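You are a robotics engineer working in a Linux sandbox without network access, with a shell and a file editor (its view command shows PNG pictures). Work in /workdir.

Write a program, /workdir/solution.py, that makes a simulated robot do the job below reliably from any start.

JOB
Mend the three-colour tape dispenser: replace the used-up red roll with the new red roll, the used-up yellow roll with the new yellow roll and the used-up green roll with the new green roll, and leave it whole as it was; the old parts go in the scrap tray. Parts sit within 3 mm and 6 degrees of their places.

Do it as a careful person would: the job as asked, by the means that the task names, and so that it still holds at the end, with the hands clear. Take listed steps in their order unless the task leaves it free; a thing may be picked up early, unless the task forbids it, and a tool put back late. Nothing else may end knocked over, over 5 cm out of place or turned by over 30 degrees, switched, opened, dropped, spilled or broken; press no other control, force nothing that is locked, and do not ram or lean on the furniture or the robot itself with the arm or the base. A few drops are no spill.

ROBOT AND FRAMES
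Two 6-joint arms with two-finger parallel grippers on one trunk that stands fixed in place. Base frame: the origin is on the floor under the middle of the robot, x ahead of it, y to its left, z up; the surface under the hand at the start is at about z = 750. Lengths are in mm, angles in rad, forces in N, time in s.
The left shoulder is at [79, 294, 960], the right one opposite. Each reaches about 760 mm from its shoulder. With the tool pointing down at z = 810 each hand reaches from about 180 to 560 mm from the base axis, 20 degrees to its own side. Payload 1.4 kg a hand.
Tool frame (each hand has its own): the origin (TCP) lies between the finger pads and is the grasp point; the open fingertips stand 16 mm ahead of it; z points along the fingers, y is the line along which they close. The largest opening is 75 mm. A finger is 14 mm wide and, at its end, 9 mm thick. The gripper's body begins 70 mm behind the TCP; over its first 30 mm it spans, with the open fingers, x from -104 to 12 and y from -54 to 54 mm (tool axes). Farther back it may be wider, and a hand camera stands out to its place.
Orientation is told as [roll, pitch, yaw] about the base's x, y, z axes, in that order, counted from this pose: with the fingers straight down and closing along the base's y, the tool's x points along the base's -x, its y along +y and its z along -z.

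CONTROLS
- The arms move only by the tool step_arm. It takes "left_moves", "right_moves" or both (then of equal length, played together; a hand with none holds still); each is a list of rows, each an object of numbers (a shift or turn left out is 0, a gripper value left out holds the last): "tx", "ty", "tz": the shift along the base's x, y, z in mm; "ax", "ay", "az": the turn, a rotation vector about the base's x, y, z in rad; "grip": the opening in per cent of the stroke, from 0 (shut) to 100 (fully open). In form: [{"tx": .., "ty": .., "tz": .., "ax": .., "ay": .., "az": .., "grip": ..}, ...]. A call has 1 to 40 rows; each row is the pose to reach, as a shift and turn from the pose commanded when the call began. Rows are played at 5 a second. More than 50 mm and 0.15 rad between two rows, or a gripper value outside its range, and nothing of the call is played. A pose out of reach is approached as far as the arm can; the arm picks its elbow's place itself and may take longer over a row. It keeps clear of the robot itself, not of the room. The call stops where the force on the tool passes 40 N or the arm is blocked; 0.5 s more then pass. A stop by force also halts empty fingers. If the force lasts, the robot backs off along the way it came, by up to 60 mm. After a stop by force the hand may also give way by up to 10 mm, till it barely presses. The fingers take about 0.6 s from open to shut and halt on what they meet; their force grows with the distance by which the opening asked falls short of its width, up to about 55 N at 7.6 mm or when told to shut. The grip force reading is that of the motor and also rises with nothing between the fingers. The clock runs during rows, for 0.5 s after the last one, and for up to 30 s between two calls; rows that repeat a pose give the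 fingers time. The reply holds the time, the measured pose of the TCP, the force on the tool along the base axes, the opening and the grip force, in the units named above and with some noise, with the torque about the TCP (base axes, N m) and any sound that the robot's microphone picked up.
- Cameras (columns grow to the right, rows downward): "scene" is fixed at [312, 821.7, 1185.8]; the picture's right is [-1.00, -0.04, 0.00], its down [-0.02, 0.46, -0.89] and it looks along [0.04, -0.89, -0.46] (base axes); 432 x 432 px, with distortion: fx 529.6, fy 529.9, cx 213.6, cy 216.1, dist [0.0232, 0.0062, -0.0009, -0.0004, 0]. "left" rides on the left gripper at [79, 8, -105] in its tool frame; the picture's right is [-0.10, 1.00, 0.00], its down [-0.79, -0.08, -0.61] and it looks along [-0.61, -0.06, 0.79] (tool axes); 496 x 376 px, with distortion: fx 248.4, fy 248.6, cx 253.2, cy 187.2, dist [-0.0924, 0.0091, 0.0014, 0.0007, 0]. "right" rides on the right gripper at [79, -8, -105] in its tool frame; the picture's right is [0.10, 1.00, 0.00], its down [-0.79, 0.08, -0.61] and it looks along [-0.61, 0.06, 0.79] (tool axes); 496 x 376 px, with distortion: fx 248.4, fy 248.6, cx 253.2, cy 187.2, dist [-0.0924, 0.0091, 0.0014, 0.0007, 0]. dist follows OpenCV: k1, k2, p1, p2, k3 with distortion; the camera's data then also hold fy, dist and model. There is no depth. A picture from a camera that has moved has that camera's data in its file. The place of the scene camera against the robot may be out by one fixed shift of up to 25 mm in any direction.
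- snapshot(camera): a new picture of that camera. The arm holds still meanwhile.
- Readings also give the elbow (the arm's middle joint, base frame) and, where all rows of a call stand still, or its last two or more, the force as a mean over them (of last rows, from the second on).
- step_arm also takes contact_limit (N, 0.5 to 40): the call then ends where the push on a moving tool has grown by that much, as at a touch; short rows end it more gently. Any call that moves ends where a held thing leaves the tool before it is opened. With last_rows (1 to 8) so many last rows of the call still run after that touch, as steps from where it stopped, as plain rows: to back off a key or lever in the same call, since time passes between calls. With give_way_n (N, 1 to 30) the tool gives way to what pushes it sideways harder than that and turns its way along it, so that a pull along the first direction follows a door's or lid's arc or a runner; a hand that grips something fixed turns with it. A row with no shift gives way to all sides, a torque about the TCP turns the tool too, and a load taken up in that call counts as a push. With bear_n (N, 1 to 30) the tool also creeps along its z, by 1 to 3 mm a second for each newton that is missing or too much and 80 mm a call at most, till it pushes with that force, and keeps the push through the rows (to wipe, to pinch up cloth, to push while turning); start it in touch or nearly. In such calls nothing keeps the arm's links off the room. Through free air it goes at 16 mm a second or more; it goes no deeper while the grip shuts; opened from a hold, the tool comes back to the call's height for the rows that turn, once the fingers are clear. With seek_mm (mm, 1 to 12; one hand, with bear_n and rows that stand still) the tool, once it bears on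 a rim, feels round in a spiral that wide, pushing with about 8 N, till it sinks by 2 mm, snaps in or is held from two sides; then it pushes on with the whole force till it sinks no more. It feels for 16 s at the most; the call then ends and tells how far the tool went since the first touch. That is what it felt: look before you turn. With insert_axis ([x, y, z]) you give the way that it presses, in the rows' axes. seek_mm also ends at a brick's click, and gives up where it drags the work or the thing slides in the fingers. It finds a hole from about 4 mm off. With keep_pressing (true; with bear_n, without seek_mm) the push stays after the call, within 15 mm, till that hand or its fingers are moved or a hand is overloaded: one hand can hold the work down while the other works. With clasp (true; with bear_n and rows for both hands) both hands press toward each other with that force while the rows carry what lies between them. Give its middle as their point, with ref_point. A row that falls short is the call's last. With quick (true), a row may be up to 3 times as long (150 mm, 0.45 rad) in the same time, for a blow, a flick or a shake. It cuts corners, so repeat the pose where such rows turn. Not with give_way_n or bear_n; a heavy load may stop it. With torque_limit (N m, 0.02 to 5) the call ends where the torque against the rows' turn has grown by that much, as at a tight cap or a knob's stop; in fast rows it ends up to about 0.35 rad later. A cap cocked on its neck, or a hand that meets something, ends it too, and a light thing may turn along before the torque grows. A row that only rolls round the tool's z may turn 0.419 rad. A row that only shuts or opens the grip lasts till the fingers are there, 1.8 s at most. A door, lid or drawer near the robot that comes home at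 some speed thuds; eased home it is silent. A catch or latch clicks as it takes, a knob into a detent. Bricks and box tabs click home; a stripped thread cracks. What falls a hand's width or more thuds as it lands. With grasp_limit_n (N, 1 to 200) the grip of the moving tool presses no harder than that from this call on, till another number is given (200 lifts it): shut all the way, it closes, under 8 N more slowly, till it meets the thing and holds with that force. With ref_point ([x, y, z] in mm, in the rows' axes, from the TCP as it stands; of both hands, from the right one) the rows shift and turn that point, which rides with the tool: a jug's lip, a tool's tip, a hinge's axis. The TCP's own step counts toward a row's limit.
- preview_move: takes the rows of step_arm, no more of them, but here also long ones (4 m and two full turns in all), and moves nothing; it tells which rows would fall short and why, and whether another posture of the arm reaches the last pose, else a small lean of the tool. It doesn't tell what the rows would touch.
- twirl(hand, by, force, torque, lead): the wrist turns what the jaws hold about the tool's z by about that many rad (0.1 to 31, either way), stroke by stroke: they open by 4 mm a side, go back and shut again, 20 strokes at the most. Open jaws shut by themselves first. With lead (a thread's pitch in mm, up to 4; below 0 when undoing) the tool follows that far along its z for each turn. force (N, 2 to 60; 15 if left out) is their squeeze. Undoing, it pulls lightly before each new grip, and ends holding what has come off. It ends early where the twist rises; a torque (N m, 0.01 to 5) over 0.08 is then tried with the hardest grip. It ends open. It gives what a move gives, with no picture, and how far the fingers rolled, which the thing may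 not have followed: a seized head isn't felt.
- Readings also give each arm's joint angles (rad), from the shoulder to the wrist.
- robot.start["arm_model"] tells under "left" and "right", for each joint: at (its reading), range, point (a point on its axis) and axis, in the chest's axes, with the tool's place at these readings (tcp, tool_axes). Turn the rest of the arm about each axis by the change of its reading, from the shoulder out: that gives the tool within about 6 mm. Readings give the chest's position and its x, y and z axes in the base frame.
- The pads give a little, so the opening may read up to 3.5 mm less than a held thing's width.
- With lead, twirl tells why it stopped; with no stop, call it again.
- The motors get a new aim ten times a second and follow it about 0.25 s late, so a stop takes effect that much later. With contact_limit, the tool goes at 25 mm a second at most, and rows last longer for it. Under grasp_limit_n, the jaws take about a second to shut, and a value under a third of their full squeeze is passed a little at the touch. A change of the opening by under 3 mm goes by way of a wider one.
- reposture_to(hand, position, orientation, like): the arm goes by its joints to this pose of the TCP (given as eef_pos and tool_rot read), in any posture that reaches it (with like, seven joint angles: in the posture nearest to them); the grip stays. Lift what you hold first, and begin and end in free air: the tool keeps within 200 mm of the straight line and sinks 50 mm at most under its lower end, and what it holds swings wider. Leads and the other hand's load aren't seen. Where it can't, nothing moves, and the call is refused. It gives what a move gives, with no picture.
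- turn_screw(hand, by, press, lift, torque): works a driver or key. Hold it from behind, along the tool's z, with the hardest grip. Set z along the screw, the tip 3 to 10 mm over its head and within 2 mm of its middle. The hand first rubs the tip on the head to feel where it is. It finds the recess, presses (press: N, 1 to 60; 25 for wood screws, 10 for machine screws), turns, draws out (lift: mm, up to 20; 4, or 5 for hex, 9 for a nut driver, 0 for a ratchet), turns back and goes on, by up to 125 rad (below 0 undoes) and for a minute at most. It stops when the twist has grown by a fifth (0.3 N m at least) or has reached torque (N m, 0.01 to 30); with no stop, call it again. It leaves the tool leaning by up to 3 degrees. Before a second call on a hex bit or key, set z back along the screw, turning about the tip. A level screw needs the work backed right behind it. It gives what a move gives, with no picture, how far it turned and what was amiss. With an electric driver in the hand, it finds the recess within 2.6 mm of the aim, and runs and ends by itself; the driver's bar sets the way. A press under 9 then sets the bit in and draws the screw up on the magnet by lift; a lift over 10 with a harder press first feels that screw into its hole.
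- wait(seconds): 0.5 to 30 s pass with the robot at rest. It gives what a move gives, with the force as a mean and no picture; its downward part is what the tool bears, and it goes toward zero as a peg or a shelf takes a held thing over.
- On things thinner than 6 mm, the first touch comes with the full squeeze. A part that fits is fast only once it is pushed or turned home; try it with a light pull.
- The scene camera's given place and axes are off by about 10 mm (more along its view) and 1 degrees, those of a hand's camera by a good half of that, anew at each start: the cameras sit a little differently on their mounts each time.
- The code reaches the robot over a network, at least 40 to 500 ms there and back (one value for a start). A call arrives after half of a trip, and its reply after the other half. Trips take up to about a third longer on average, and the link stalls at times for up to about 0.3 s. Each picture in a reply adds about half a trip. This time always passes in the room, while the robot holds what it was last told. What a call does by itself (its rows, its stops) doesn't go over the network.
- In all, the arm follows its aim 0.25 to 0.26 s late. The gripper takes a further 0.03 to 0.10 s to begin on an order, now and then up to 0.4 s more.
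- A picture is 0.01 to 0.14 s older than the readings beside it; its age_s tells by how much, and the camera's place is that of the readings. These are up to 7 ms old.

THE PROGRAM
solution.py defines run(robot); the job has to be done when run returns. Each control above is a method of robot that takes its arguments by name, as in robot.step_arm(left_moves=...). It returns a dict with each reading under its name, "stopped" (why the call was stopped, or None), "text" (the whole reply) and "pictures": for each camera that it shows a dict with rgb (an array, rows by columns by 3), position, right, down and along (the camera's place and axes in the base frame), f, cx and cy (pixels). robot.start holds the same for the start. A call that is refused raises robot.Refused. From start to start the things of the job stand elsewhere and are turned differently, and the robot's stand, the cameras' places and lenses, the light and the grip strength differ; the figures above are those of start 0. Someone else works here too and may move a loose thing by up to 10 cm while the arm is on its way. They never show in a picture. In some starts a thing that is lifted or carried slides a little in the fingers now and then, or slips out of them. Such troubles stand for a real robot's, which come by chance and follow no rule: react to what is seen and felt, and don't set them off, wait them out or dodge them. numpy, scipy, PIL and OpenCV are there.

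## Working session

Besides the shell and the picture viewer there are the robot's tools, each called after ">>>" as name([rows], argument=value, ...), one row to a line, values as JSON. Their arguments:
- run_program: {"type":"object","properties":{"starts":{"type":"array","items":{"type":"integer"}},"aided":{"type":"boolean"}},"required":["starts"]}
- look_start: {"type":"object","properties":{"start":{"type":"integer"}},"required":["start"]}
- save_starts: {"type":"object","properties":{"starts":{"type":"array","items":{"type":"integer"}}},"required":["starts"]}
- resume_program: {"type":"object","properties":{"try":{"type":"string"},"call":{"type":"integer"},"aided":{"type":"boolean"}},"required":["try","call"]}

Start 0 reads:
t: 0.0
left_eef_pos: [337.9, 203.3, 981.6]
left_tool_rot: [-0.005, 0.003, -0.002]
left_force: [0.1, 0.2, 0.3]
left_moment: [0.01, 0.0, 0.01]
left_gripper_width: 75.3
left_gripper_force: 0.1
left_joint angles: [0.29, 0.246, 0.0, 1.543, 1.354, 1.566, 0.288]
left_elbow: [140.4, 276.6, 1216.4]
right_eef_pos: [262.3, -75.8, 981.2]
right_tool_rot: [-0.005, 0.002, 0.003]
right_force: [-0.2, 0.4, -1.2]
right_moment: [0.01, 0.01, 0.04]
right_gripper_width: 75.2
right_gripper_force: 0.0
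right_joint angles: [0.74, 0.237, 0.0, 1.553, 1.356, 1.574, 0.737]
right_elbow: [122.5, -245.9, 1217.2]
chest position: [0.1, 0.0, 960.1]
chest axes: [[1.0, 0.0, 0.0], [0.0, 1.0, 0.0], [0.0, 0.0, 1.0]]
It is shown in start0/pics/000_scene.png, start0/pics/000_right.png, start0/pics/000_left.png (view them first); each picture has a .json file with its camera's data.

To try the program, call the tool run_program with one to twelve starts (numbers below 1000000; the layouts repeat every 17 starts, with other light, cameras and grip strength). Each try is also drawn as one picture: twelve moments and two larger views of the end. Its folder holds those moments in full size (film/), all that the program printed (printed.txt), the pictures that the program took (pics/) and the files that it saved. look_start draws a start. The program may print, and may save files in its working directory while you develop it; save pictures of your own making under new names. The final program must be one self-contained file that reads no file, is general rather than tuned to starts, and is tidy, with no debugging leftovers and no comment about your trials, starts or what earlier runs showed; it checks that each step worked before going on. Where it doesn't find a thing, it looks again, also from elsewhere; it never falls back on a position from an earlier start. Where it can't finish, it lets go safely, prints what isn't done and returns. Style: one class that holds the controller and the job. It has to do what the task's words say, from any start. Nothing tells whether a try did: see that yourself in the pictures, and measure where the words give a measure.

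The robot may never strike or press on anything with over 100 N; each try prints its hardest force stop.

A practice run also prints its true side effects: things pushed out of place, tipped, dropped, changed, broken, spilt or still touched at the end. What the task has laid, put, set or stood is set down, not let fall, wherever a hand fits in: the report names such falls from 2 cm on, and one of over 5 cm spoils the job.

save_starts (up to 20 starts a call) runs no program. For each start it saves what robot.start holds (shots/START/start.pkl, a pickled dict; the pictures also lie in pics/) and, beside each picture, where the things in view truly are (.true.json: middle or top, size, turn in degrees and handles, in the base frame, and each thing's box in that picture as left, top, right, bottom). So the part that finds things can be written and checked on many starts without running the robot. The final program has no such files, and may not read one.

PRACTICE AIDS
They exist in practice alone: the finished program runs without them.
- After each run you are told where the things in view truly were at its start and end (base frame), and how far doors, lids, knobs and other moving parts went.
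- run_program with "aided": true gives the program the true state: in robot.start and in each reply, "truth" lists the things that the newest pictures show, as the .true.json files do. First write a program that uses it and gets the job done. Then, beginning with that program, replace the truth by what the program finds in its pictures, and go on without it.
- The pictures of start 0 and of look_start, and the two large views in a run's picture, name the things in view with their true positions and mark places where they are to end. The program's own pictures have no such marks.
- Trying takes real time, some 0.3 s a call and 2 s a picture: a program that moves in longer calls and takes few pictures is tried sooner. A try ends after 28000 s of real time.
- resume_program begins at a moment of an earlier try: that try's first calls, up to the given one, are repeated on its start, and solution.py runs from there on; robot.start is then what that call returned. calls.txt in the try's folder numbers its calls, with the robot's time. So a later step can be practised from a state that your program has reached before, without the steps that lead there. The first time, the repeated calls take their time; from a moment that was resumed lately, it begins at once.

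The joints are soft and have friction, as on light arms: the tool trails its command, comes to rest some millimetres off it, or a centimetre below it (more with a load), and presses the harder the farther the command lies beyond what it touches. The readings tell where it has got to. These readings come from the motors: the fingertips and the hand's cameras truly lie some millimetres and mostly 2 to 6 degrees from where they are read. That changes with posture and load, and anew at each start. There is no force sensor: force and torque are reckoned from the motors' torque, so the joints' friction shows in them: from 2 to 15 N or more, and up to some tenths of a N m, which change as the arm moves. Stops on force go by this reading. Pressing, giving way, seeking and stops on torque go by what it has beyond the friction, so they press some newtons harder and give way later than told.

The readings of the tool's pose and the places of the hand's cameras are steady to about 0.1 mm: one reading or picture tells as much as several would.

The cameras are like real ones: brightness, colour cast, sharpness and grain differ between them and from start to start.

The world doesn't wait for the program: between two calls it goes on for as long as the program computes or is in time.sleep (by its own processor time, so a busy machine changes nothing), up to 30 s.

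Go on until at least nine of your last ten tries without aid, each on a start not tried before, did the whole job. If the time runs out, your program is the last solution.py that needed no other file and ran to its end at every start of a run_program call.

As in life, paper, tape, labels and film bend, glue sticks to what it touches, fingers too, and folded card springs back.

```bash
cd /workdir; ls -laR . | head -50; for f in start0/pics/*.json; do echo $f; cat $f; echo; done; nproc; free -g; python3 -V
```

```text
.:
total 16
drwxr-xr-x  4 agent agent 4096 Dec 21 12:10 .
drwxr-xr-x 22 root  root  4096 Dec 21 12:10 ..
drwxr-xr-x  2 agent agent 4096 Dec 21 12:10 pics
drwxr-xr-x  3 agent agent 4096 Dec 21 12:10 start0

./pics:
total 8
drwxr-xr-x 2 agent agent 4096 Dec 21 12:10 .
drwxr-xr-x 4 agent agent 4096 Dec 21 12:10 ..

./start0:
total 12
drwxr-xr-x 3 agent agent 4096 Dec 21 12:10 .
drwxr-xr-x 4 agent agent 4096 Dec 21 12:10 ..
drwxr-xr-x 2 agent agent 4096 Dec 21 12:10 pics

./start0/pics:
total 716
drwxr-xr-x 2 agent agent   4096 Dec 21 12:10 .
drwxr-xr-x 3 agent agent   4096 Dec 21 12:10 ..
-rw-r--r-- 1 agent agent    276 Jan  1  1970 000_left.json
-rw-r--r-- 1 agent agent 233768 Jan  1  1970 000_left.png
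-rw-r--r-- 1 agent agent    274 Jan  1  1970 000_right.json
-rw-r--r-- 1 agent agent 235205 Jan  1  1970 000_right.png
-rw-r--r-- 1 agent agent    273 Jan  1  1970 000_scene.json
-rw-r--r-- 1 agent agent 234097 Jan  1  1970 000_scene.png
start0/pics/000_left.json
{"position": [259.0, 212.4, 1087.0], "right": [0.0983, 0.9951, -0.0062], "down": [0.7898, -0.0742, 0.6089], "along": [0.6055, -0.0648, -0.7932], "f": 248.4, "cx": 253.2, "cy": 187.2, "fy": 248.6, "dist": [-0.0924, 0.0091, 0.0014, 0.0007, 0], "model": "radial", "age_s": 0.041}
start0/pics/000_right.json
{"position": [182.7, -82.6, 1085.2], "right": [-0.1011, 0.9949, -0.0062], "down": [0.7888, 0.0839, 0.6089], "along": [0.6063, 0.0567, -0.7932], "f": 248.4, "cx": 253.2, "cy": 187.2, "fy": 248.6, "dist": [-0.0924, 0.0091, 0.0014, 0.0007, 0], "model": "radial", "age_s": 0.05}
start0/pics/000_scene.json
{"position": [312.0, 821.7, 1185.8], "right": [-0.9991, -0.0432, 0.0], "down": [-0.0197, 0.4556, -0.89], "along": [0.0384, -0.8891, -0.456], "f": 529.6, "cx": 213.6, "cy": 216.1, "fy": 529.9, "dist": [0.0232, 0.0062, -0.0009, -0.0004, 0], "model": "radial", "age_s": 0.068}
2
               total        used        free      shared  buff/cache   available
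Mem:               3           0           3           0           0           3
Swap:              0           0           0
Python 3.13.15
```

View /workdir/start0/pics/000_scene.png

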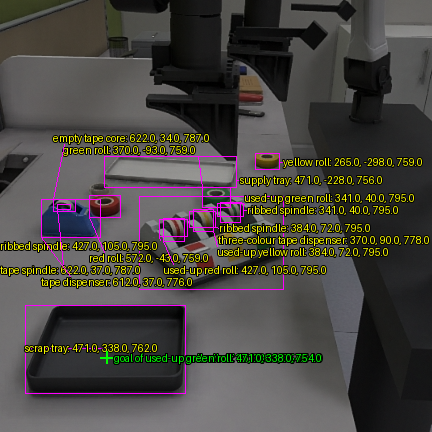

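View /workdir/start0/pics/000_right.png

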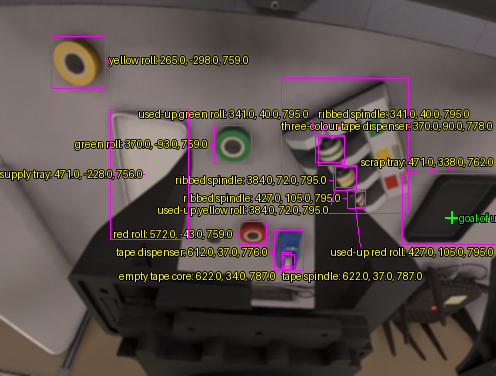

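View /workdir/start0/pics/000_left.png

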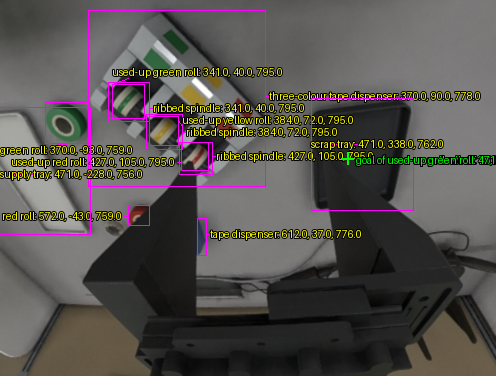

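>>> save_starts(starts=[0,1,2,3,4,5,6,7,8,9,10,11,12,13,14,15,16])

```text
shots/0: start.pkl, pics/000_scene.true.json, pics/000_right.true.json, pics/000_left.true.json
shots/1: start.pkl, pics/000_scene.true.json, pics/000_right.true.json, pics/000_left.true.json
shots/2: start.pkl, pics/000_scene.true.json, pics/000_right.true.json, pics/000_left.true.json
shots/3: start.pkl, pics/000_scene.true.json, pics/000_right.true.json, pics/000_left.true.json
shots/4: start.pkl, pics/000_scene.true.json, pics/000_right.true.json, pics/000_left.true.json
shots/5: start.pkl, pics/000_scene.true.json, pics/000_right.true.json, pics/000_left.true.json
shots/6: start.pkl, pics/000_scene.true.json, pics/000_right.true.json, pics/000_left.true.json
shots/7: start.pkl, pics/000_scene.true.json, pics/000_right.true.json, pics/000_left.true.json
shots/8: start.pkl, pics/000_scene.true.json, pics/000_right.true.json, pics/000_left.true.json
shots/9: start.pkl, pics/000_scene.true.json, pics/000_right.true.json, pics/000_left.true.json
shots/10: start.pkl, pics/000_scene.true.json, pics/000_right.true.json, pics/000_left.true.json
shots/11: start.pkl, pics/000_scene.true.json, pics/000_right.true.json, pics/000_left.true.json
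shots/12: start.pkl, pics/000_scene.true.json, pics/000_right.true.json, pics/000_left.true.json
shots/13: start.pkl, pics/000_scene.true.json, pics/000_right.true.json, pics/000_left.true.json
shots/14: start.pkl, pics/000_scene.true.json, pics/000_right.true.json, pics/000_left.true.json
shots/15: start.pkl, pics/000_scene.true.json, pics/000_right.true.json, pics/000_left.true.json
shots/16: start.pkl, pics/000_scene.true.json, pics/000_right.true.json, pics/000_left.true.json
```

```bash
cd /workdir; ls -R shots | head -30; cat shots/0/pics/*.true.json; pip list 2>/dev/null
```

```text
shots:
0
1
10
11
12
13
14
15
16
2
3
4
5
6
7
8
9

shots/0:
pics
start.pkl

shots/0/pics:
000_left.json
000_left.png
000_left.true.json
000_right.json
000_right.png
000_right.true.json
{"time_s": 0.0, "things": [{"name": "three-colour tape dispenser", "centre": [370.0, 90.0, 778.0], "size": [179.0, 154.0, 57.0], "yaw": -143.0, "tilt": 0, "foot_top_z": [750.0, 807.0], "box": [88, 10, 265, 186]}, {"name": "ribbed spindle", "centre": [427.0, 105.0, 795.0], "size": [30.0, 30.0, 49.0], "yaw": -147.0, "tilt": 90, "foot_top_z": [780.0, 810.0], "box": [179, 142, 212, 174]}, {"name": "ribbed spindle", "centre": [384.0, 72.0, 795.0], "size": [30.0, 30.0, 49.0], "yaw": -147.0, "tilt": 90, "foot_top_z": [780.0, 810.0], "box": [146, 114, 182, 149]}, {"name": "ribbed spindle", "centre": [341.0, 40.0, 795.0], "size": [30.0, 30.0, 49.0], "yaw": -147.0, "tilt": 90, "foot_top_z": [780.0, 810.0], "box": [108, 82, 149, 121]}, {"name": "red roll", "centre": [572.0, -43.0, 759.0], "size": [54.0, 54.0, 19.0], "yaw": -55.0, "tilt": 0, "foot_top_z": [750.0, 769.0], "box": [128, 205, 149, 225]}, {"name": "yellow roll", "centre": [265.0, -298.0, 759.0], "size": [54.0, 54.0, 19.0], "yaw": 68.0, "tilt": 0, "foot_top_z":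 [750.0, 769.0]}, {"name": "green roll", "centre": [370.0, -93.0, 759.0], "size": [54.0, 54.0, 19.0], "yaw": 177.0, "tilt": 0, "foot_top_z": [750.0, 769.0], "box": [45, 102, 89, 143]}, {"name": "used-up red roll", "centre": [427.0, 105.0, 795.0], "size": [34.0, 34.0, 19.0], "yaw": 38.0, "tilt": 90, "foot_top_z": [778.0, 812.0], "box": [181, 142, 208, 170]}, {"name": "used-up yellow roll", "centre": [384.0, 72.0, 795.0], "size": [34.0, 34.0, 19.0], "yaw": 38.0, "tilt": 90, "foot_top_z": [778.0, 812.0], "box": [149, 116, 178, 145]}, {"name": "used-up green roll", "centre": [341.0, 40.0, 795.0], "size": [34.0, 34.0, 19.0], "yaw": 38.0, "tilt": 90, "foot_top_z": [778.0, 812.0], "box": [112, 84, 144, 118]}, {"name": "scrap", "top": [471.0, 338.0, 754.0], "size": [124.0, 164.0], "yaw": -86.0}, {"name": "scrap tray", "centre": [471.0, 338.0, 762.0], "size": [130.0, 170.0, 25.0], "yaw": -86.0, "tilt": 0, "foot_top_z": [750.0, 775.0], "box": [311, 98, 413, 210]}, {"name": "supply tray", "centre": [471.0, -228.0, 756.0], "size": [110.0, 270.0, 12.0], "yaw": -95.0, "tilt": 0, "foot_top_z": [750.0, 762.0], "box": [-15, 107, 90, 234]}, {"name": "tape spindle", "centre": [622.0, 37.0, 787.0], "size": [26.0, 24.0, 30.0], "yaw": 90.0, "tilt": 90, "foot_top_z": [774.0, 800.0]}, {"name": "empty tape core", "centre": [622.0, 34.0, 787.0], "size": [35.0, 35.0, 12.0], "yaw": 100.0, "tilt": 90, "foot_top_z": [769.0, 804.0]}, {"name": "tape dispenser", "centre": [612.0, 37.0, 776.0], "size": [49.0, 90.0, 52.0], "yaw": -90.0, "tilt": 0, "foot_top_z": [750.0, 801.0], "box": [197, 218, 206, 255]}]}{"time_s": 0.0, "things": [{"name": "three-colour tape dispenser", "centre": [370.0, 90.0, 778.0], "size": [179.0, 154.0, 57.0], "yaw": -143.0, "tilt": 0, "foot_top_z": [750.0, 807.0], "box": [281, 78,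 408, 213]}, {"name": "ribbed spindle", "centre": [427.0, 105.0, 795.0], "size": [30.0, 30.0, 49.0], "yaw": -147.0, "tilt": 90, "foot_top_z": [780.0, 810.0], "box": [347, 189, 365, 208]}, {"name": "ribbed spindle", "centre": [384.0, 72.0, 795.0], "size": [30.0, 30.0, 49.0], "yaw": -147.0, "tilt": 90, "foot_top_z": [780.0, 810.0], "box": [333, 165, 356, 190]}, {"name": "ribbed spindle", "centre": [341.0, 40.0, 795.0], "size": [30.0, 30.0, 49.0], "yaw": -147.0, "tilt": 90, "foot_top_z": [780.0, 810.0], "box": [318, 135, 344, 165]}, {"name": "red roll", "centre": [572.0, -43.0, 759.0], "size": [54.0, 54.0, 19.0], "yaw": -55.0, "tilt": 0, "foot_top_z": [750.0, 769.0], "box": [239, 221, 266, 244]}, {"name": "yellow roll", "centre": [265.0, -298.0, 759.0], "size": [54.0, 54.0, 19.0], "yaw": 68.0, "tilt": 0, "foot_top_z": [750.0, 769.0], "box": [51, 36, 105, 88]}, {"name": "green roll", "centre": [370.0, -93.0, 759.0], "size": [54.0, 54.0, 19.0], "yaw": 177.0, "tilt": 0, "foot_top_z": [750.0, 769.0], "box": [214, 125, 251, 163]}, {"name": "used-up red roll", "centre": [427.0, 105.0, 795.0], "size": [34.0, 34.0, 19.0], "yaw": 38.0, "tilt": 90, "foot_top_z": [778.0, 812.0], "box": [355, 191, 365, 207]}, {"name": "used-up yellow roll", "centre": [384.0, 72.0, 795.0], "size": [34.0, 34.0, 19.0], "yaw": 38.0, "tilt": 90, "foot_top_z": [778.0, 812.0], "box": [335, 166, 356, 187]}, {"name": "used-up green roll", "centre": [341.0, 40.0, 795.0], "size": [34.0, 34.0, 19.0], "yaw": 38.0, "tilt": 90, "foot_top_z": [778.0, 812.0], "box": [315, 136, 344, 162]}, {"name": "scrap", "top": [471.0, 338.0, 754.0], "size": [124.0, 164.0], "yaw": -86.0}, {"name": "scrap tray", "centre": [471.0, 338.0, 762.0], "size": [130.0, 170.0, 25.0], "yaw": -86.0, "tilt": 0, "foot_top_z": [750.0, 775.0], "box":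 [402, 173, 505, 244]}, {"name": "supply tray", "centre": [471.0, -228.0, 756.0], "size": [110.0, 270.0, 12.0], "yaw": -95.0, "tilt": 0, "foot_top_z": [750.0, 762.0], "box": [110, 109, 188, 239]}, {"name": "tape spindle", "centre": [622.0, 37.0, 787.0], "size": [26.0, 24.0, 30.0], "yaw": 90.0, "tilt": 90, "foot_top_z": [774.0, 800.0], "box": [282, 254, 294, 266]}, {"name": "empty tape core", "centre": [622.0, 34.0, 787.0], "size": [35.0, 35.0, 12.0], "yaw": 100.0, "tilt": 90, "foot_top_z": [769.0, 804.0], "box": [282, 252, 291, 269]}, {"name": "tape dispenser", "centre": [612.0, 37.0, 776.0], "size": [49.0, 90.0, 52.0], "yaw": -90.0, "tilt": 0, "foot_top_z": [750.0, 801.0], "box": [274, 230, 303, 270]}]}{"time_s": 0.0, "things": [{"name": "three-colour tape dispenser", "centre": [370.0, 90.0, 778.0], "size": [179.0, 154.0, 57.0], "yaw": -143.0, "tilt": 0, "foot_top_z": [750.0, 807.0], "box": [139, 196, 283, 289]}, {"name": "ribbed spindle", "centre": [427.0, 105.0, 795.0], "size": [30.0, 30.0, 49.0], "yaw": -147.0, "tilt": 90, "foot_top_z": [780.0, 810.0], "box": [159, 219, 187, 236]}, {"name": "ribbed spindle", "centre": [384.0, 72.0, 795.0], "size": [30.0, 30.0, 49.0], "yaw": -147.0, "tilt": 90, "foot_top_z": [780.0, 810.0], "box": [189, 211, 215, 227]}, {"name": "ribbed spindle", "centre": [341.0, 40.0, 795.0], "size": [30.0, 30.0, 49.0], "yaw": -147.0, "tilt": 90, "foot_top_z": [780.0, 810.0], "box": [217, 203, 243, 216]}, {"name": "red roll", "centre": [572.0, -43.0, 759.0], "size": [54.0, 54.0, 19.0], "yaw": -55.0, "tilt": 0, "foot_top_z": [750.0, 769.0], "box": [89, 195, 120, 217]}, {"name": "yellow roll", "centre": [265.0, -298.0, 759.0], "size": [54.0, 54.0, 19.0], "yaw": 68.0, "tilt": 0, "foot_top_z": [750.0, 769.0], "box": [255, 153, 279, 169]}, {"name": "green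 roll", "centre": [370.0, -93.0, 759.0], "size": [54.0, 54.0, 19.0], "yaw": 177.0, "tilt": 0, "foot_top_z": [750.0, 769.0], "box": [202, 187, 230, 207]}, {"name": "used-up red roll", "centre": [427.0, 105.0, 795.0], "size": [34.0, 34.0, 19.0], "yaw": 38.0, "tilt": 90, "foot_top_z": [778.0, 812.0], "box": [163, 218, 184, 241]}, {"name": "used-up yellow roll", "centre": [384.0, 72.0, 795.0], "size": [34.0, 34.0, 19.0], "yaw": 38.0, "tilt": 90, "foot_top_z": [778.0, 812.0], "box": [193, 209, 213, 231]}, {"name": "used-up green roll", "centre": [341.0, 40.0, 795.0], "size": [34.0, 34.0, 19.0], "yaw": 38.0, "tilt": 90, "foot_top_z": [778.0, 812.0], "box": [220, 202, 240, 222]}, {"name": "scrap", "top": [471.0, 338.0, 754.0], "size": [124.0, 164.0], "yaw": -86.0}, {"name": "scrap tray", "centre": [471.0, 338.0, 762.0], "size": [130.0, 170.0, 25.0], "yaw": -86.0, "tilt": 0, "foot_top_z": [750.0, 775.0], "box": [25, 305, 185, 393]}, {"name": "supply tray", "centre": [471.0, -228.0, 756.0], "size": [110.0, 270.0, 12.0], "yaw": -95.0, "tilt": 0, "foot_top_z": [750.0, 762.0], "box": [104, 156, 236, 187]}, {"name": "tape spindle", "centre": [622.0, 37.0, 787.0], "size": [26.0, 24.0, 30.0], "yaw": 90.0, "tilt": 90, "foot_top_z": [774.0, 800.0], "box": [57, 204, 70, 209]}, {"name": "empty tape core", "centre": [622.0, 34.0, 787.0], "size": [35.0, 35.0, 12.0], "yaw": 100.0, "tilt": 90, "foot_top_z": [769.0, 804.0], "box": [53, 199, 75, 211]}, {"name": "tape dispenser", "centre": [612.0, 37.0, 776.0], "size": [49.0, 90.0, 52.0], "yaw": -90.0, "tilt": 0, "foot_top_z": [750.0, 801.0], "box": [41, 199, 100, 237]}]}
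```

```bash
cd /workdir; cat > show_truth.py <<'E'
import json,glob,pickle,sys
for s in range(17):
    T={}
    for f in sorted(glob.glob(f'shots/{s}/pics/*.true.json')):
        for t in json.load(open(f))['things']:
            T[(t['name'],tuple(t.get('centre',t.get('top'))))]=t
    d=pickle.load(open(f'shots/{s}/start.pkl','rb'))
    print('---',s,'L',d['left_eef_pos'],'R',d['right_eef_pos'], d['pictures']['scene']['position'])
    for k,t in T.items():
        if t['name']=='scrap':continue
        print('   ',t['name'],k[1],t['size'],t['yaw'],t.get('tilt'))
E
python3 show_truth.py | head -90; python3 -c "
import pickle
d=pickle.load(open('shots/0/start.pkl','rb'))
for k,v in d.items():
    if k=='pictures':
        for c,p in v.items(): print(c,{a:(b if a!='rgb' else b.shape) for a,b in p.items()})
    else: print(k,v)
"; python3 -c "import numpy,scipy,cv2,PIL;print(numpy.__version__,scipy.__version__,cv2.__version__,PIL.__version__)"; python3 -c "import matplotlib"; python3 -c "import mujoco"; python3 -c "import torch"; which gcc g++ cc
```

```text
--- 0 L [337.9, 203.3, 981.6] R [262.3, -75.8, 981.2] [ 312.   821.7 1185.8]
    three-colour tape dispenser (370.0, 90.0, 778.0) [179.0, 154.0, 57.0] -143.0 0
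    ribbed spindle (427.0, 105.0, 795.0) [30.0, 30.0, 49.0] -147.0 90
    ribbed spindle (384.0, 72.0, 795.0) [30.0, 30.0, 49.0] -147.0 90
    ribbed spindle (341.0, 40.0, 795.0) [30.0, 30.0, 49.0] -147.0 90
    red roll (572.0, -43.0, 759.0) [54.0, 54.0, 19.0] -55.0 0
    yellow roll (265.0, -298.0, 759.0) [54.0, 54.0, 19.0] 68.0 0
    green roll (370.0, -93.0, 759.0) [54.0, 54.0, 19.0] 177.0 0
    used-up red roll (427.0, 105.0, 795.0) [34.0, 34.0, 19.0] 38.0 90
    used-up yellow roll (384.0, 72.0, 795.0) [34.0, 34.0, 19.0] 38.0 90
    used-up green roll (341.0, 40.0, 795.0) [34.0, 34.0, 19.0] 38.0 90
    scrap tray (471.0, 338.0, 762.0) [130.0, 170.0, 25.0] -86.0 0
    supply tray (471.0, -228.0, 756.0) [110.0, 270.0, 12.0] -95.0 0
    tape spindle (622.0, 37.0, 787.0) [26.0, 24.0, 30.0] 90.0 90
    empty tape core (622.0, 34.0, 787.0) [35.0, 35.0, 12.0] 100.0 90
    tape dispenser (612.0, 37.0, 776.0) [49.0, 90.0, 52.0] -90.0 0
--- 1 L [272.8, 23.5, 982.6] R [292.3, -264.2, 982.1] [  78.8 -879.6 1073.2]
    three-colour tape dispenser (326.0, -95.0, 778.0) [179.0, 154.0, 57.0] -81.0 0
    ribbed spindle (341.0, -38.0, 795.0) [30.0, 30.0, 49.0] -86.0 90
    ribbed spindle (349.0, -92.0, 795.0) [30.0, 30.0, 49.0] -86.0 90
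    ribbed spindle (357.0, -145.0, 795.0) [30.0, 30.0, 49.0] -86.0 90
    red roll (493.0, -200.0, 759.0) [54.0, 54.0, 19.0] 99.0 0
    yellow roll (347.0, -333.0, 763.0) [54.0, 54.0, 19.0] -116.0 0
    green roll (370.0, -428.0, 759.0) [54.0, 54.0, 19.0] -16.0 0
    used-up red roll (341.0, -38.0, 795.0) [34.0, 34.0, 19.0] 99.0 90
    used-up yellow roll (349.0, -92.0, 795.0) [34.0, 34.0, 19.0] 99.0 90
    used-up green roll (357.0, -145.0, 795.0) [34.0, 34.0, 19.0] 99.0 90
    supply tray (349.0, -346.0, 756.0) [110.0, 270.0, 12.0] -90.0 0
    scrap tray (422.0, 154.0, 762.0) [130.0, 170.0, 25.0] -120.0 0
    clear tape roll (551.0, -272.0, 756.0) [42.0, 42.0, 12.0] -90.0 0
    empty tape core (572.0, -117.0, 787.0) [35.0, 35.0, 12.0] 100.0 90
    tape dispenser (562.0, -113.0, 776.0) [49.0, 90.0, 52.0] -90.0 0
--- 2 L [358.9, 226.2, 981.8] R [260.7, -83.9, 1012.7] [ 614.1 -668.7 1175.9]
    three-colour tape dispenser (349.0, 109.0, 778.0) [179.0, 154.0, 57.0] -35.0 0
    ribbed spindle (318.0, 159.0, 795.0) [30.0, 30.0, 49.0] -40.0 90
    ribbed spindle (362.0, 128.0, 795.0) [30.0, 30.0, 49.0] -40.0 90
    ribbed spindle (406.0, 96.0, 795.0) [30.0, 30.0, 49.0] -40.0 90
    red roll (395.0, -140.0, 763.0) [54.0, 54.0, 19.0] -90.0 0
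    yellow roll (318.0, -145.0, 763.0) [54.0, 54.0, 19.0] 103.0 0
    green roll (354.0, -259.0, 759.0) [54.0, 54.0, 19.0] 147.0 0
    used-up red roll (318.0, 159.0, 795.0) [34.0, 34.0, 19.0] 146.0 90
    used-up yellow roll (362.0, 128.0, 795.0) [34.0, 34.0, 19.0] 146.0 90
    used-up green roll (406.0, 96.0, 795.0) [34.0, 34.0, 19.0] 146.0 90
    scrap tray (486.0, 330.0, 762.0) [130.0, 170.0, 25.0] -102.0 0
    supply tray (395.0, -140.0, 756.0) [110.0, 270.0, 12.0] -90.0 0
    tape spindle (622.0, 87.0, 787.0) [26.0, 24.0, 30.0] 90.0 90
    empty tape core (622.0, 83.0, 787.0) [35.0, 35.0, 12.0] 100.0 90
    tape dispenser (612.0, 87.0, 776.0) [49.0, 90.0, 52.0] -90.0 0
--- 3 L [354.9, 248.9, 981.7] R [268.7, -49.4, 980.6] [ 861.  -596.6 1126.8]
    three-colour tape dispenser (313.0, 83.0, 778.0) [179.0, 154.0, 57.0] -93.0 0
    ribbed spindle (339.0, 136.0, 795.0) [30.0, 30.0, 49.0] -97.0 90
    ribbed spindle (336.0, 82.0, 795.0) [30.0, 30.0, 49.0] -97.0 90
    ribbed spindle (334.0, 28.0, 795.0) [30.0, 30.0, 49.0] -97.0 90
    red roll (336.0, -65.0, 759.0) [54.0, 54.0, 19.0] -174.0 0
    yellow roll (541.0, 126.0, 759.0) [54.0, 54.0, 19.0] 168.0 0
    green roll (465.0, -294.0, 759.0) [54.0, 54.0, 19.0] -32.0 0
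    used-up red roll (339.0, 136.0, 795.0) [34.0, 34.0, 19.0] 88.0 90
    used-up yellow roll (336.0, 82.0, 795.0) [34.0, 34.0, 19.0] 88.0 90
    used-up green roll (334.0, 28.0, 795.0) [34.0, 34.0, 19.0] 88.0 90
    scrap tray (401.0, 344.0, 762.0) [130.0, 170.0, 25.0] -95.0 0
    supply tray (395.0, -190.0, 756.0) [110.0, 270.0, 12.0] -90.0 0
stopped None
text t: 0.0
left_eef_pos: [337.9, 203.3, 981.6]
left_tool_rot: [-0.005, 0.003, -0.002]
left_force: [0.1, 0.2, 0.3]
left_moment: [0.01, 0.0, 0.01]
left_gripper_width: 75.3
left_gripper_force: 0.1
left_joint angles: [0.29, 0.246, 0.0, 1.543, 1.354, 1.566, 0.288]
left_elbow: [140.4, 276.6, 1216.4]
right_eef_pos: [262.3, -75.8, 981.2]
right_tool_rot: [-0.005, 0.002, 0.003]
right_force: [-0.2, 0.4, -1.2]
right_moment: [0.01, 0.01, 0.04]
right_gripper_width: 75.2
right_gripper_force: 0.0
right_joint angles: [0.74, 0.237, 0.0, 1.553, 1.356, 1.574, 0.737]
right_elbow: [122.5, -245.9, 1217.2]
chest position: [0.1, 0.0, 960.1]
chest axes: [[1.0, 0.0, 0.0], [0.0, 1.0, 0.0], [0.0, 0.0, 1.0]]
t 0.0
left_eef_pos [337.9, 203.3, 981.6]
left_tool_rot [-0.005, 0.003, -0.002]
left_force [0.1, 0.2, 0.3]
left_moment [0.01, 0.0, 0.01]
left_gripper_width 75.3
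left_gripper_force 0.1
left_joint angles [0.29, 0.246, 0.0, 1.543, 1.354, 1.566, 0.288]
left_elbow [140.4, 276.6, 1216.4]
right_eef_pos [262.3, -75.8, 981.2]
right_tool_rot [-0.005, 0.002, 0.003]
right_force [-0.2, 0.4, -1.2]
right_moment [0.01, 0.01, 0.04]
right_gripper_width 75.2
right_gripper_force 0.0
right_joint angles [0.74, 0.237, 0.0, 1.553, 1.356, 1.574, 0.737]
right_elbow [122.5, -245.9, 1217.2]
chest position [0.1, 0.0, 960.1]
chest axes [[1.0, 0.0, 0.0], [0.0, 1.0, 0.0], [0.0, 0.0, 1.0]]
scene {'position': array([ 312. ,  821.7, 1185.8]), 'right': array([-0.9991, -0.0432,  0.    ]), 'down': array([-0.0197,  0.4556, -0.89  ]), 'along': array([ 0.0384, -0.8891, -0.456 ]), 'f': 529.6, 'cx': 213.6, 'cy': 216.1, 'fy': 529.9, 'dist': array([ 0.0232,  0.0062, -0.0009, -0.0004,  0.    ]), 'model': 'radial', 'age_s': 0.068, 'rgb': (432, 432, 3)}
right {'position': array([ 182.7,  -82.6, 1085.2]), 'right': array([-0.1011,  0.9949, -0.0062]), 'down': array([0.7888, 0.0839, 0.6089]), 'along': array([ 0.6063,  0.0567, -0.7932]), 'f': 248.4, 'cx': 253.2, 'cy': 187.2, 'fy': 248.6, 'dist': array([-0.0924,  0.0091,  0.0014,  0.0007,  0.    ]), 'model': 'radial', 'age_s': 0.05, 'rgb': (376, 496, 3)}
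left {'position': array([ 259. ,  212.4, 1087. ]), 'right': array([ 0.0983,  0.9951, -0.0062]), 'down': array([ 0.7898, -0.0742,  0.6089]), 'along': array([ 0.6055, -0.0648, -0.7932]), 'f': 248.4, 'cx': 253.2, 'cy': 187.2, 'fy': 248.6, 'dist': array([-0.0924,  0.0091,  0.0014,  0.0007,  0.    ]), 'model': 'radial', 'age_s': 0.041, 'rgb': (376, 496, 3)}
arm_model {'left': {'at': [0.2892, 0.24644, 0.0, 1.54235, 1.35472, 1.56521, 0.28815], 'range': [[-2.58309, 3.01942], [-1.53589, 2.05949], [0.0, 0.0], [0.03491, 3.05433], [-1.53589, 1.53589], [0.03491, 3.10669], [-2.05949, 2.05949]], 'point': [[60.0, 300.0, -40.9], [79.2, 294.3, 0.0], [79.2, 294.3, 0.0], [140.9, 275.9, 256.0], [382.6, 204.0, 261.6], [420.3, 192.8, 187.5], [382.4, 203.9, 152.3]], 'axis': [[0.0, 0.0, -1.0], [0.2852, 0.9585, 0.0], [0.0, 0.0, 0.0], [0.2852, 0.9585, 0.0], [0.2852, 0.9585, 0.0], [0.9585, -0.2852, -0.0019], [0.0034, 0.0048, 1.0]], 'slides': [False, False, False, False, False, False, False], 'tcp': [337.9, 203.3, 21.5], 'tool_axes': [[-1.0, 0.0011, 0.0034], [0.0011, 1.0, -0.0048], [-0.0034, -0.0048, -1.0]]}, 'right': {'at': [0.74002, 0.23771, 0.0, 1.55387, 1.35542, 1.57341, 0.7367], 'range': [[-2.58309, 3.01942], [-1.53589, 2.05949], [0.0, 0.0], [0.03491, 3.05433], [-1.53589, 1.53589], [0.03491, 3.10669], [-2.05949, 2.05949]], 'point': [[60.0, -300.0, -40.9], [74.8, -286.5, 0.0], [74.8, -286.5, 0.0], [120.6, -244.6, 256.6], [306.9, -74.5, 261.5], [335.8, -48.2, 187.3], [306.5, -75.0, 152.2]], 'axis': [[0.0, 0.0, 1.0], [-0.6743, 0.7385, 0.0], [0.0, 0.0, 0.0], [-0.6743, 0.7385, 0.0], [-0.6743, 0.7385, 0.0], [-0.7384, -0.6743, 0.0054], [-0.0022, -0.0056, -1.0]], 'slides': [False, False, False, False, False, False, False], 'tcp': [262.2, -75.9, 21.3], 'tool_axes': [[-1.0, -0.0033, 0.0022], [-0.0033, 1.0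, -0.0056], [-0.0022, -0.0056, -1.0]]}}
2.3.5 1.16.1 4.12.0 12.3.0Traceback (most recent call last):
  File "/workdir/show_truth.py", line 11, in <module>
    print('   ',t['name'],k[1],t['size'],t['yaw'],t.get('tilt'))
                               ~^^^^^^^^
KeyError: 'size'
Traceback (most recent call last):
  File "<string>", line 1, in <module>
    import matplotlib
ModuleNotFoundError: No module named 'matplotlib'
Traceback (most recent call last):
  File "<string>", line 1, in <module>
    import torch
ModuleNotFoundError: No module named 'torch'
which: no gcc in (/usr/local/sbin:/usr/local/bin:/usr/sbin:/usr/bin:/sbin:/bin)
which: no g++ in (/usr/local/sbin:/usr/local/bin:/usr/sbin:/usr/bin:/sbin:/bin)
which: no cc in (/usr/local/sbin:/usr/local/bin:/usr/sbin:/usr/bin:/sbin:/bin)
```

```bash
cd /workdir; mkdir -p v; python3 -c "
from PIL import Image
import numpy as np
for name,rng in (('a',range(0,6)),('b',range(6,12)),('c',range(12,17))):
    W=Image.new('RGB',(432*3,432*2))
    for i,s in enumerate(rng):
        W.paste(Image.open(f'shots/{s}/pics/000_scene.png'),((i%3)*432,(i//3)*432))
    W.save(f'v/scenes_{name}.png')
im=Image.open('shots/0/pics/000_left.png').crop((60,0,290,200)).resize((1150,1000),Image.BICUBIC); im.save('v/l0.png')
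im=Image.open('shots/0/pics/000_scene.png').crop((120,170,300,300)).resize((1080,780),Image.BICUBIC); im.save('v/s0.png')
"
```

```text
(no output)
```

View /workdir/v/l0.png

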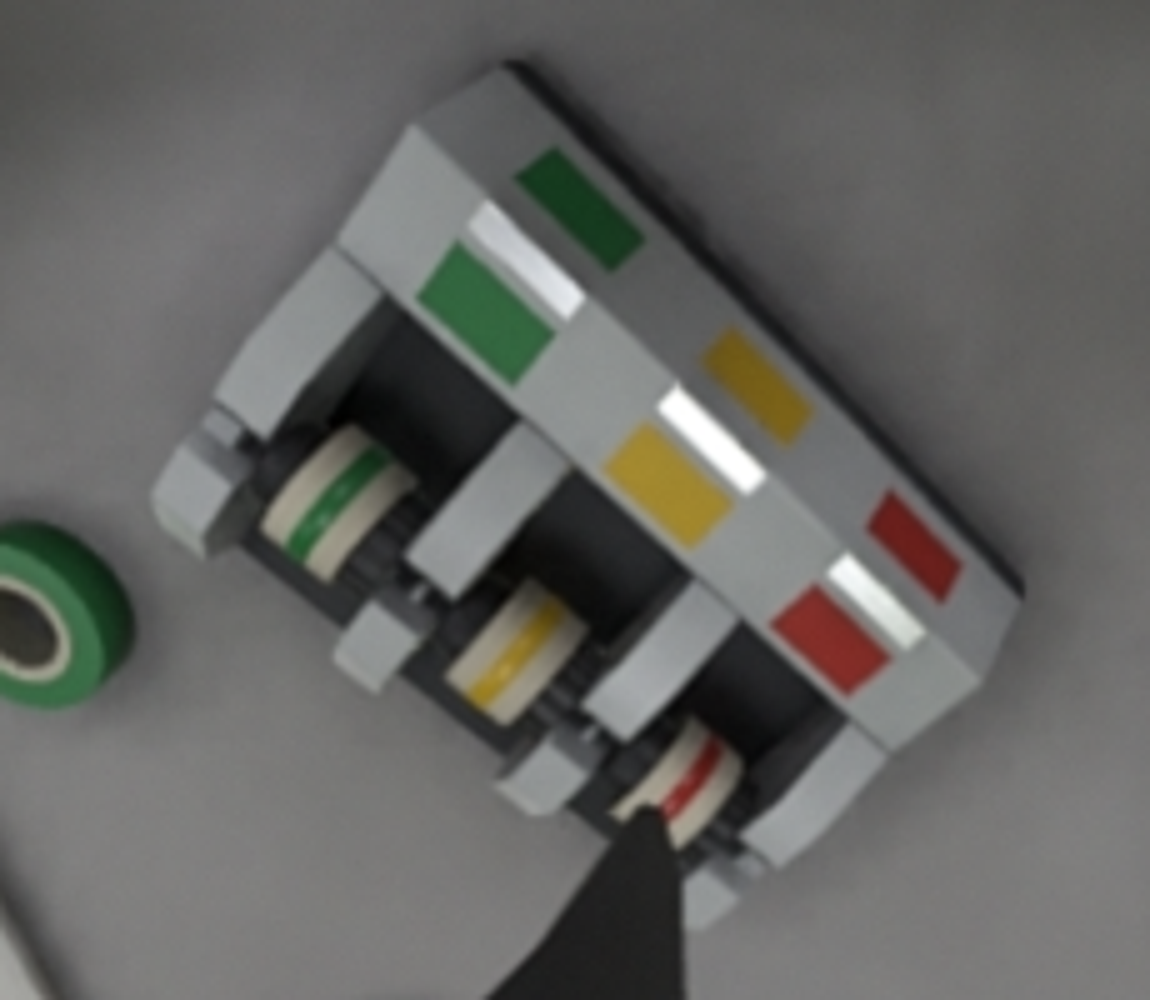

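View /workdir/v/s0.png

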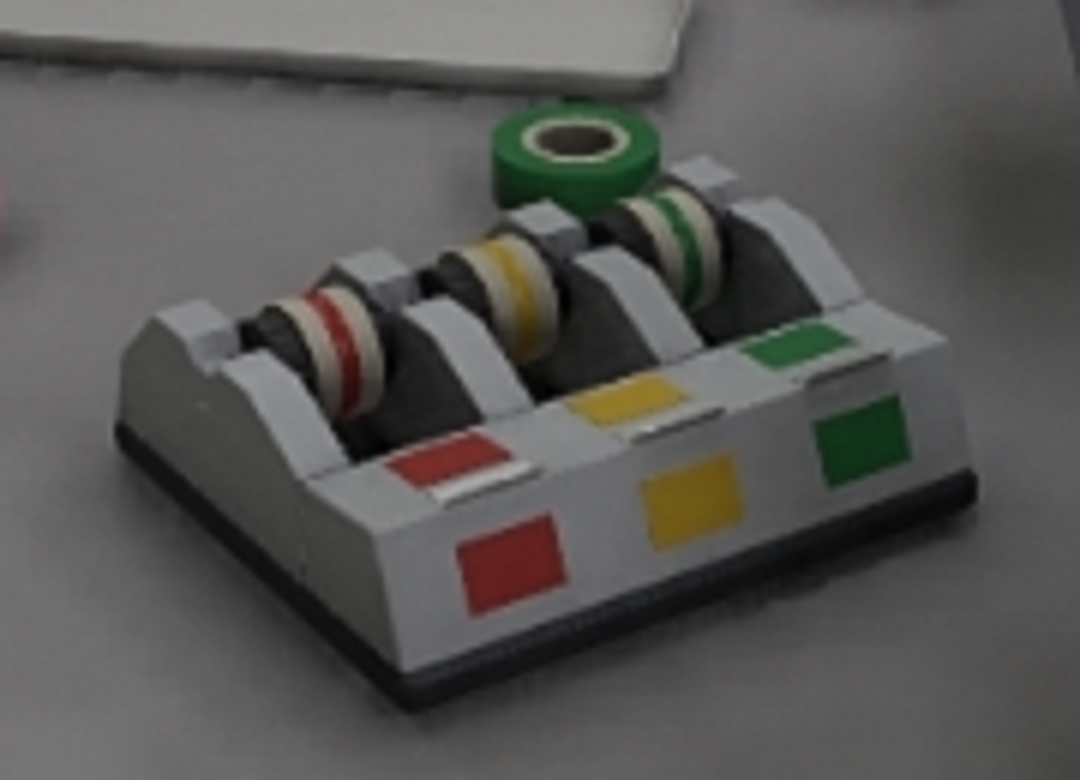

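View /workdir/v/scenes_a.png

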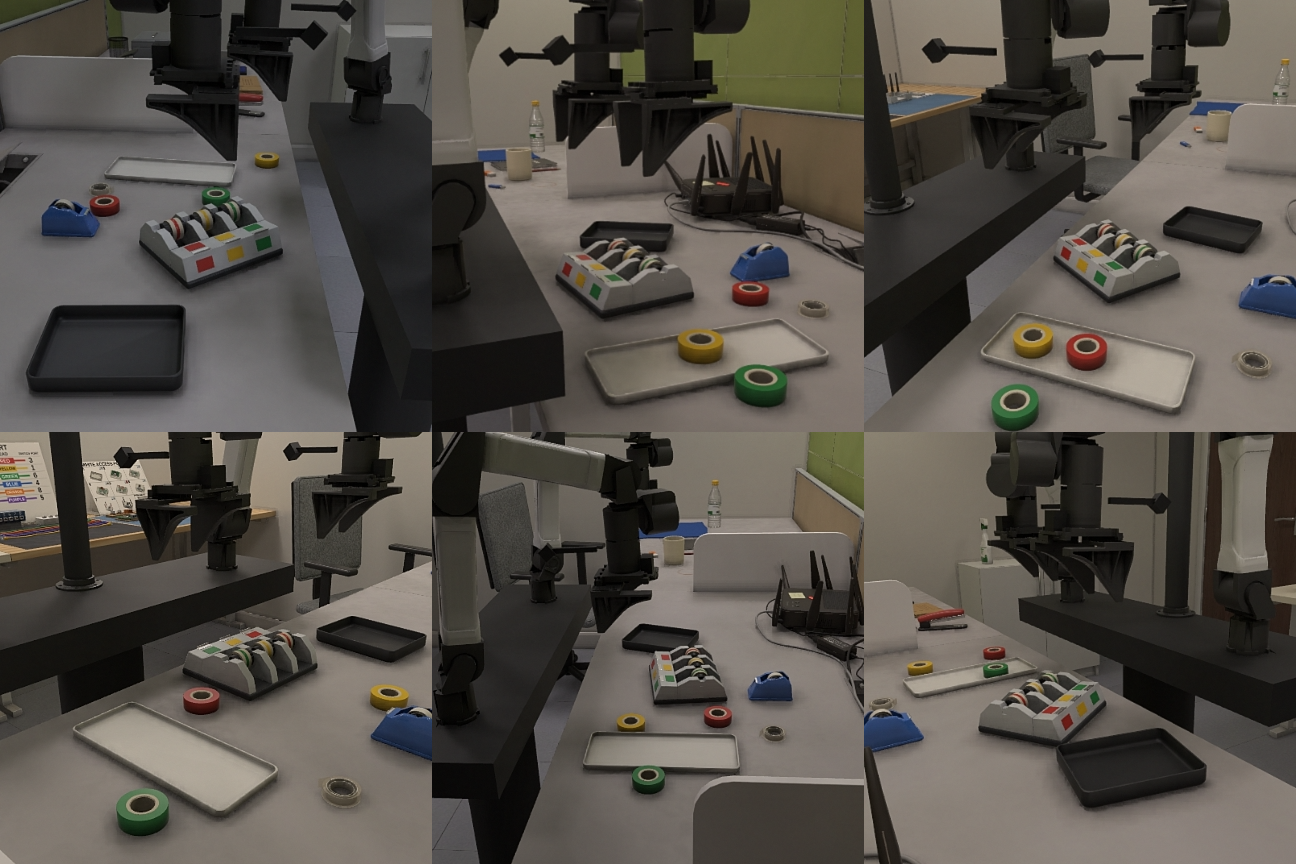

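```bash
cd /workdir; cat > show_truth.py <<'E'
import json,glob,pickle,sys
for s in range(17):
    T={}
    for f in sorted(glob.glob(f'shots/{s}/pics/*.true.json')):
        for t in json.load(open(f))['things']:
            T[(t['name'],tuple(t.get('centre',t.get('top',[]))))]=t
    d=pickle.load(open(f'shots/{s}/start.pkl','rb'))
    print('---',s,'L',d['left_eef_pos'],'R',d['right_eef_pos'], d['scene']['position'] if 'scene' in d else '', d['chest position'])
    o=[]
    for k,t in T.items():
        if t['name'] in('scrap','ribbed spindle','tape spindle','empty tape core'):continue
        if 'size' not in t: o.append(str(t)); continue
        o.append(f"{t['name'].replace('three-colour tape dispenser','DISP').replace('used-up','u')} {[int(x) for x in k[1]]} {int(t['yaw'])}"+(f" tilt{t['tilt']}" if t.get('tilt') not in (0,90) else ''))
    print('  ','; '.join(o))
E
python3 show_truth.py
```

```text
--- 0 L [337.9, 203.3, 981.6] R [262.3, -75.8, 981.2]  [0.1, 0.0, 960.1]
   DISP [370, 90, 778] -143; red roll [572, -43, 759] -55; yellow roll [265, -298, 759] 68; green roll [370, -93, 759] 177; u red roll [427, 105, 795] 38; u yellow roll [384, 72, 795] 38; u green roll [341, 40, 795] 38; scrap tray [471, 338, 762] -86; supply tray [471, -228, 756] -95; tape dispenser [612, 37, 776] -90
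--- 1 L [272.8, 23.5, 982.6] R [292.3, -264.2, 982.1]  [0.2, -0.1, 959.9]
   DISP [326, -95, 778] -81; red roll [493, -200, 759] 99; yellow roll [347, -333, 763] -116; green roll [370, -428, 759] -16; u red roll [341, -38, 795] 99; u yellow roll [349, -92, 795] 99; u green roll [357, -145, 795] 99; supply tray [349, -346, 756] -90; scrap tray [422, 154, 762] -120; clear tape roll [551, -272, 756] -90; tape dispenser [562, -113, 776] -90
--- 2 L [358.9, 226.2, 981.8] R [260.7, -83.9, 1012.7]  [0.1, -0.1, 960.0]
   DISP [349, 109, 778] -35; red roll [395, -140, 763] -90; yellow roll [318, -145, 763] 103; green roll [354, -259, 759] 147; u red roll [318, 159, 795] 146; u yellow roll [362, 128, 795] 146; u green roll [406, 96, 795] 146; scrap tray [486, 330, 762] -102; supply tray [395, -140, 756] -90; tape dispenser [612, 87, 776] -90
--- 3 L [354.9, 248.9, 981.7] R [268.7, -49.4, 980.6]  [0.0, 0.0, 959.7]
   DISP [313, 83, 778] -93; red roll [336, -65, 759] -174; yellow roll [541, 126, 759] 168; green roll [465, -294, 759] -32; u red roll [339, 136, 795] 88; u yellow roll [336, 82, 795] 88; u green roll [334, 28, 795] 88; scrap tray [401, 344, 762] -95; supply tray [395, -190, 756] -90; {'name': 'front right aerial', 'centre': [670.0, 403.0, 820.0], 'handles': [[672.0, 391.0, 860.0]], 'moves': 'turns', 'axis': [-0.99, 0.16, 0.0], 'pivot': [670.0, 416.0, 776.0], 'now': -16.2, 'shut_open': [0.0, -75.0]}; {'name': 'tape end', 'centre': [577.0, -121.0, 756.0], 'handles': [[576.0, -122.0, 756.0]], 'moves': 'slides', 'axis': [-0.53, -0.85, 0.0], 'now': 0.0, 'shut_open': [0.0, 90.0], 'box': [318, 345, 329, 355]}
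--- 4 L [260.7, 461.4, 1025.6] R [293.4, -159.4, 981.3]  [-0.2, 0.1, 960.0]
   DISP [434, 32, 778] -83; red roll [499, -121, 759] -4; yellow roll [331, -157, 759] -103; green roll [377, -328, 759] -12; u red roll [450, 88, 795] 98; u yellow roll [457, 35, 795] 98; u green roll [464, -19, 795] 98; supply tray [395, -240, 756] -90; scrap tray [367, 261, 762] -108; clear tape roll [601, -172, 756] -90
--- 5 L [309.4, 241.7, 982.2] R [272.1, -32.2, 980.6]  [-0.1, -0.1, 960.1]
   DISP [371, 147, 778] -145; red roll [308, -262, 759] 74; yellow roll [492, -243, 759] -88; green roll [360, -116, 763] -103; u red roll [429, 159, 795] 35; u yellow roll [384, 128, 795] 35; u green roll [340, 98, 795] 35; scrap tray [356, 364, 762] -102; supply tray [407, -135, 756] -88; clear tape roll [601, -72, 756] -90
--- 6 L [272.2, 33.6, 982.7] R [284.7, -273.1, 982.0]  [0.1, -0.0, 960.0]
   DISP [322, -61, 778] -74; red roll [186, -455, 759] 172; yellow roll [328, -231, 759] -40; green roll [429, -230, 759] 2; u red roll [329, -2, 795] 107; u yellow roll [344, -54, 795] 107; u green roll [359, -106, 795] 107; supply tray [295, -340, 756] -90; scrap tray [355, 173, 762] -81; clear tape roll [501, -272, 756] -90; tape dispenser [512, -113, 776] -90
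--- 7 L [275.1, 188.3, 1024.5] R [318.2, -102.3, 982.6]  [0.0, -0.1, 959.8]
   DISP [435, 107, 778] -131; red roll [486, -102, 763] -160; yellow roll [393, -76, 763] 178; green roll [313, -188, 759] 158; u red roll [488, 133, 795] 50; u yellow roll [453, 92, 795] 50; u green roll [417, 51, 795] 50; supply tray [445, -90, 756] -90; scrap tray [497, 326, 762] -79; clear tape roll [651, -22, 756] -90
--- 8 L [312.0, 119.3, 981.8] R [302.8, -139.9, 1021.2]  [0.1, -0.0, 960.2]
   DISP [368, -16, 778] -83; red roll [509, -103, 759] 161; yellow roll [281, -198, 759] -76; green roll [294, -375, 759] -82; u red roll [385, 41, 795] 97; u yellow roll [391, -13, 795] 97; u green roll [397, -67, 795] 97; scrap tray [381, 207, 762] -98; supply tray [395, -290, 756] -90; tape dispenser [612, -63, 776] -90
--- 9 L [282.9, 177.1, 1014.4] R [275.1, -445.6, 1023.9]  [0.1, -0.0, 960.0]
   DISP [451, 85, 778] -84; red roll [539, -361, 759] -7; yellow roll [406, -114, 759] -170; green roll [624, -100, 759] 116; u red roll [468, 142, 795] 97; u yellow roll [474, 88, 795] 97; u green roll [479, 34, 795] 97; scrap tray [459, 300, 762] -59; supply tray [495, -240, 756] -90; {'name': 'stapler arm', 'centre': [431.0, -751.0, 791.0], 'handles': [[392.0, -736.0, 806.0]], 'moves': 'turns', 'axis': [-0.34, -0.94, 0.0], 'pivot': [485.0, -770.0, 774.0], 'now': -0.0, 'shut_open': [0.0, 9.0], 'box': [271, 157, 296, 168]}; stapler [430, -750, 766] -20
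--- 10 L [272.2, 4.4, 983.4] R [283.7, -273.9, 981.9]  [-0.3, -0.2, 960.3]
   DISP [360, -169, 778] -98; red roll [222, -45, 759] -178; yellow roll [189, -434, 759] 168; green roll [439, -454, 759] 72; u red roll [390, -119, 795] 82; u yellow roll [382, -173, 795] 82; u green roll [374, -226, 795] 82; supply tray [295, -340, 756] -90; scrap tray [245, 114, 762] -112; clear tape roll [501, -272, 756] -90
--- 11 L [321.4, 228.2, 981.7] R [318.2, -100.8, 981.2]  [-0.1, -0.1, 960.0]
   DISP [475, 83, 778] -84; red roll [403, -249, 763] -120; yellow roll [625, -92, 759] -85; green roll [409, -80, 759] -165; u red roll [492, 139, 795] 96; u yellow roll [498, 85, 795] 96; u green roll [503, 32, 795] 96; scrap tray [444, 344, 762] -53; supply tray [477, -232, 756] -93; clear tape roll [701, -122, 756] -90
--- 12 L [307.0, 128.5, 981.8] R [311.5, -117.9, 981.4]  [0.2, 0.1, 960.1]
   DISP [297, 49, 778] -130; red roll [232, -138, 759] -164; yellow roll [416, -126, 759] -4; green roll [324, -271, 763] -122; u red roll [349, 76, 795] 50; u yellow roll [314, 35, 795] 50; u green roll [279, -7, 795] 50; supply tray [307, -263, 756] -91; scrap tray [415, 280, 762] -116; clear tape roll [551, -172, 756] -90
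--- 13 L [275.3, 440.4, 1015.1] R [290.7, -163.2, 1012.7]  [-0.1, 0.1, 960.0]
   DISP [375, -9, 778] -128; red roll [476, -284, 763] -52; yellow roll [340, -404, 759] 141; green roll [263, -193, 759] 84; u red roll [426, 19, 795] 53; u yellow roll [393, -23, 795] 53; u green roll [360, -66, 795] 53; supply tray [395, -290, 756] -90; scrap tray [388, 237, 762] -85; clear tape roll [601, -222, 756] -90
--- 14 L [268.6, 57.0, 983.9] R [356.6, -245.7, 981.4]  [0.0, 0.1, 960.2]
   DISP [462, -36, 778] -58; red roll [418, -298, 763] -85; yellow roll [486, -375, 759] 50; green roll [505, -274, 763] 25; u red roll [453, 22, 795] 123; u yellow roll [482, -24, 795] 123; u green roll [510, -70, 795] 123; supply tray [418, -297, 756] -85; scrap tray [411, 190, 762] -98; clear tape roll [651, -222, 756] -90
--- 15 L [272.4, 22.1, 982.7] R [267.4, -289.0, 981.6]  [-0.1, 0.1, 960.0]
   DISP [338, -117, 778] -108; red roll [450, -461, 759] -106; yellow roll [380, -316, 763] -169; green roll [504, -245, 759] 160; u red roll [377, -73, 795] 72; u yellow roll [360, -124, 795] 72; u green roll [343, -176, 795] 72; supply tray [395, -340, 756] -90; scrap tray [413, 132, 762] -58; clear tape roll [601, -272, 756] -90
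--- 16 L [357.7, 223.3, 981.1] R [275.9, -441.4, 978.9]  [-0.0, 0.0, 960.0]
   DISP [325, 48, 778] -105; red roll [485, -93, 759] -120; yellow roll [363, -362, 759] -138; green roll [315, -126, 759] -80; u red roll [361, 94, 795] 76; u yellow roll [348, 42, 795] 76; u green roll [334, -11, 795] 76; scrap tray [300, 262, 762] -86; supply tray [345, -240, 756] -90; {'name': 'stapler arm', 'centre': [281.0, -751.0, 791.0], 'handles': [[242.0, -736.0, 806.0]], 'moves': 'turns', 'axis': [-0.34, -0.94, 0.0], 'pivot': [335.0, -770.0, 774.0], 'now': -0.0, 'shut_open': [0.0, 9.0]}
```

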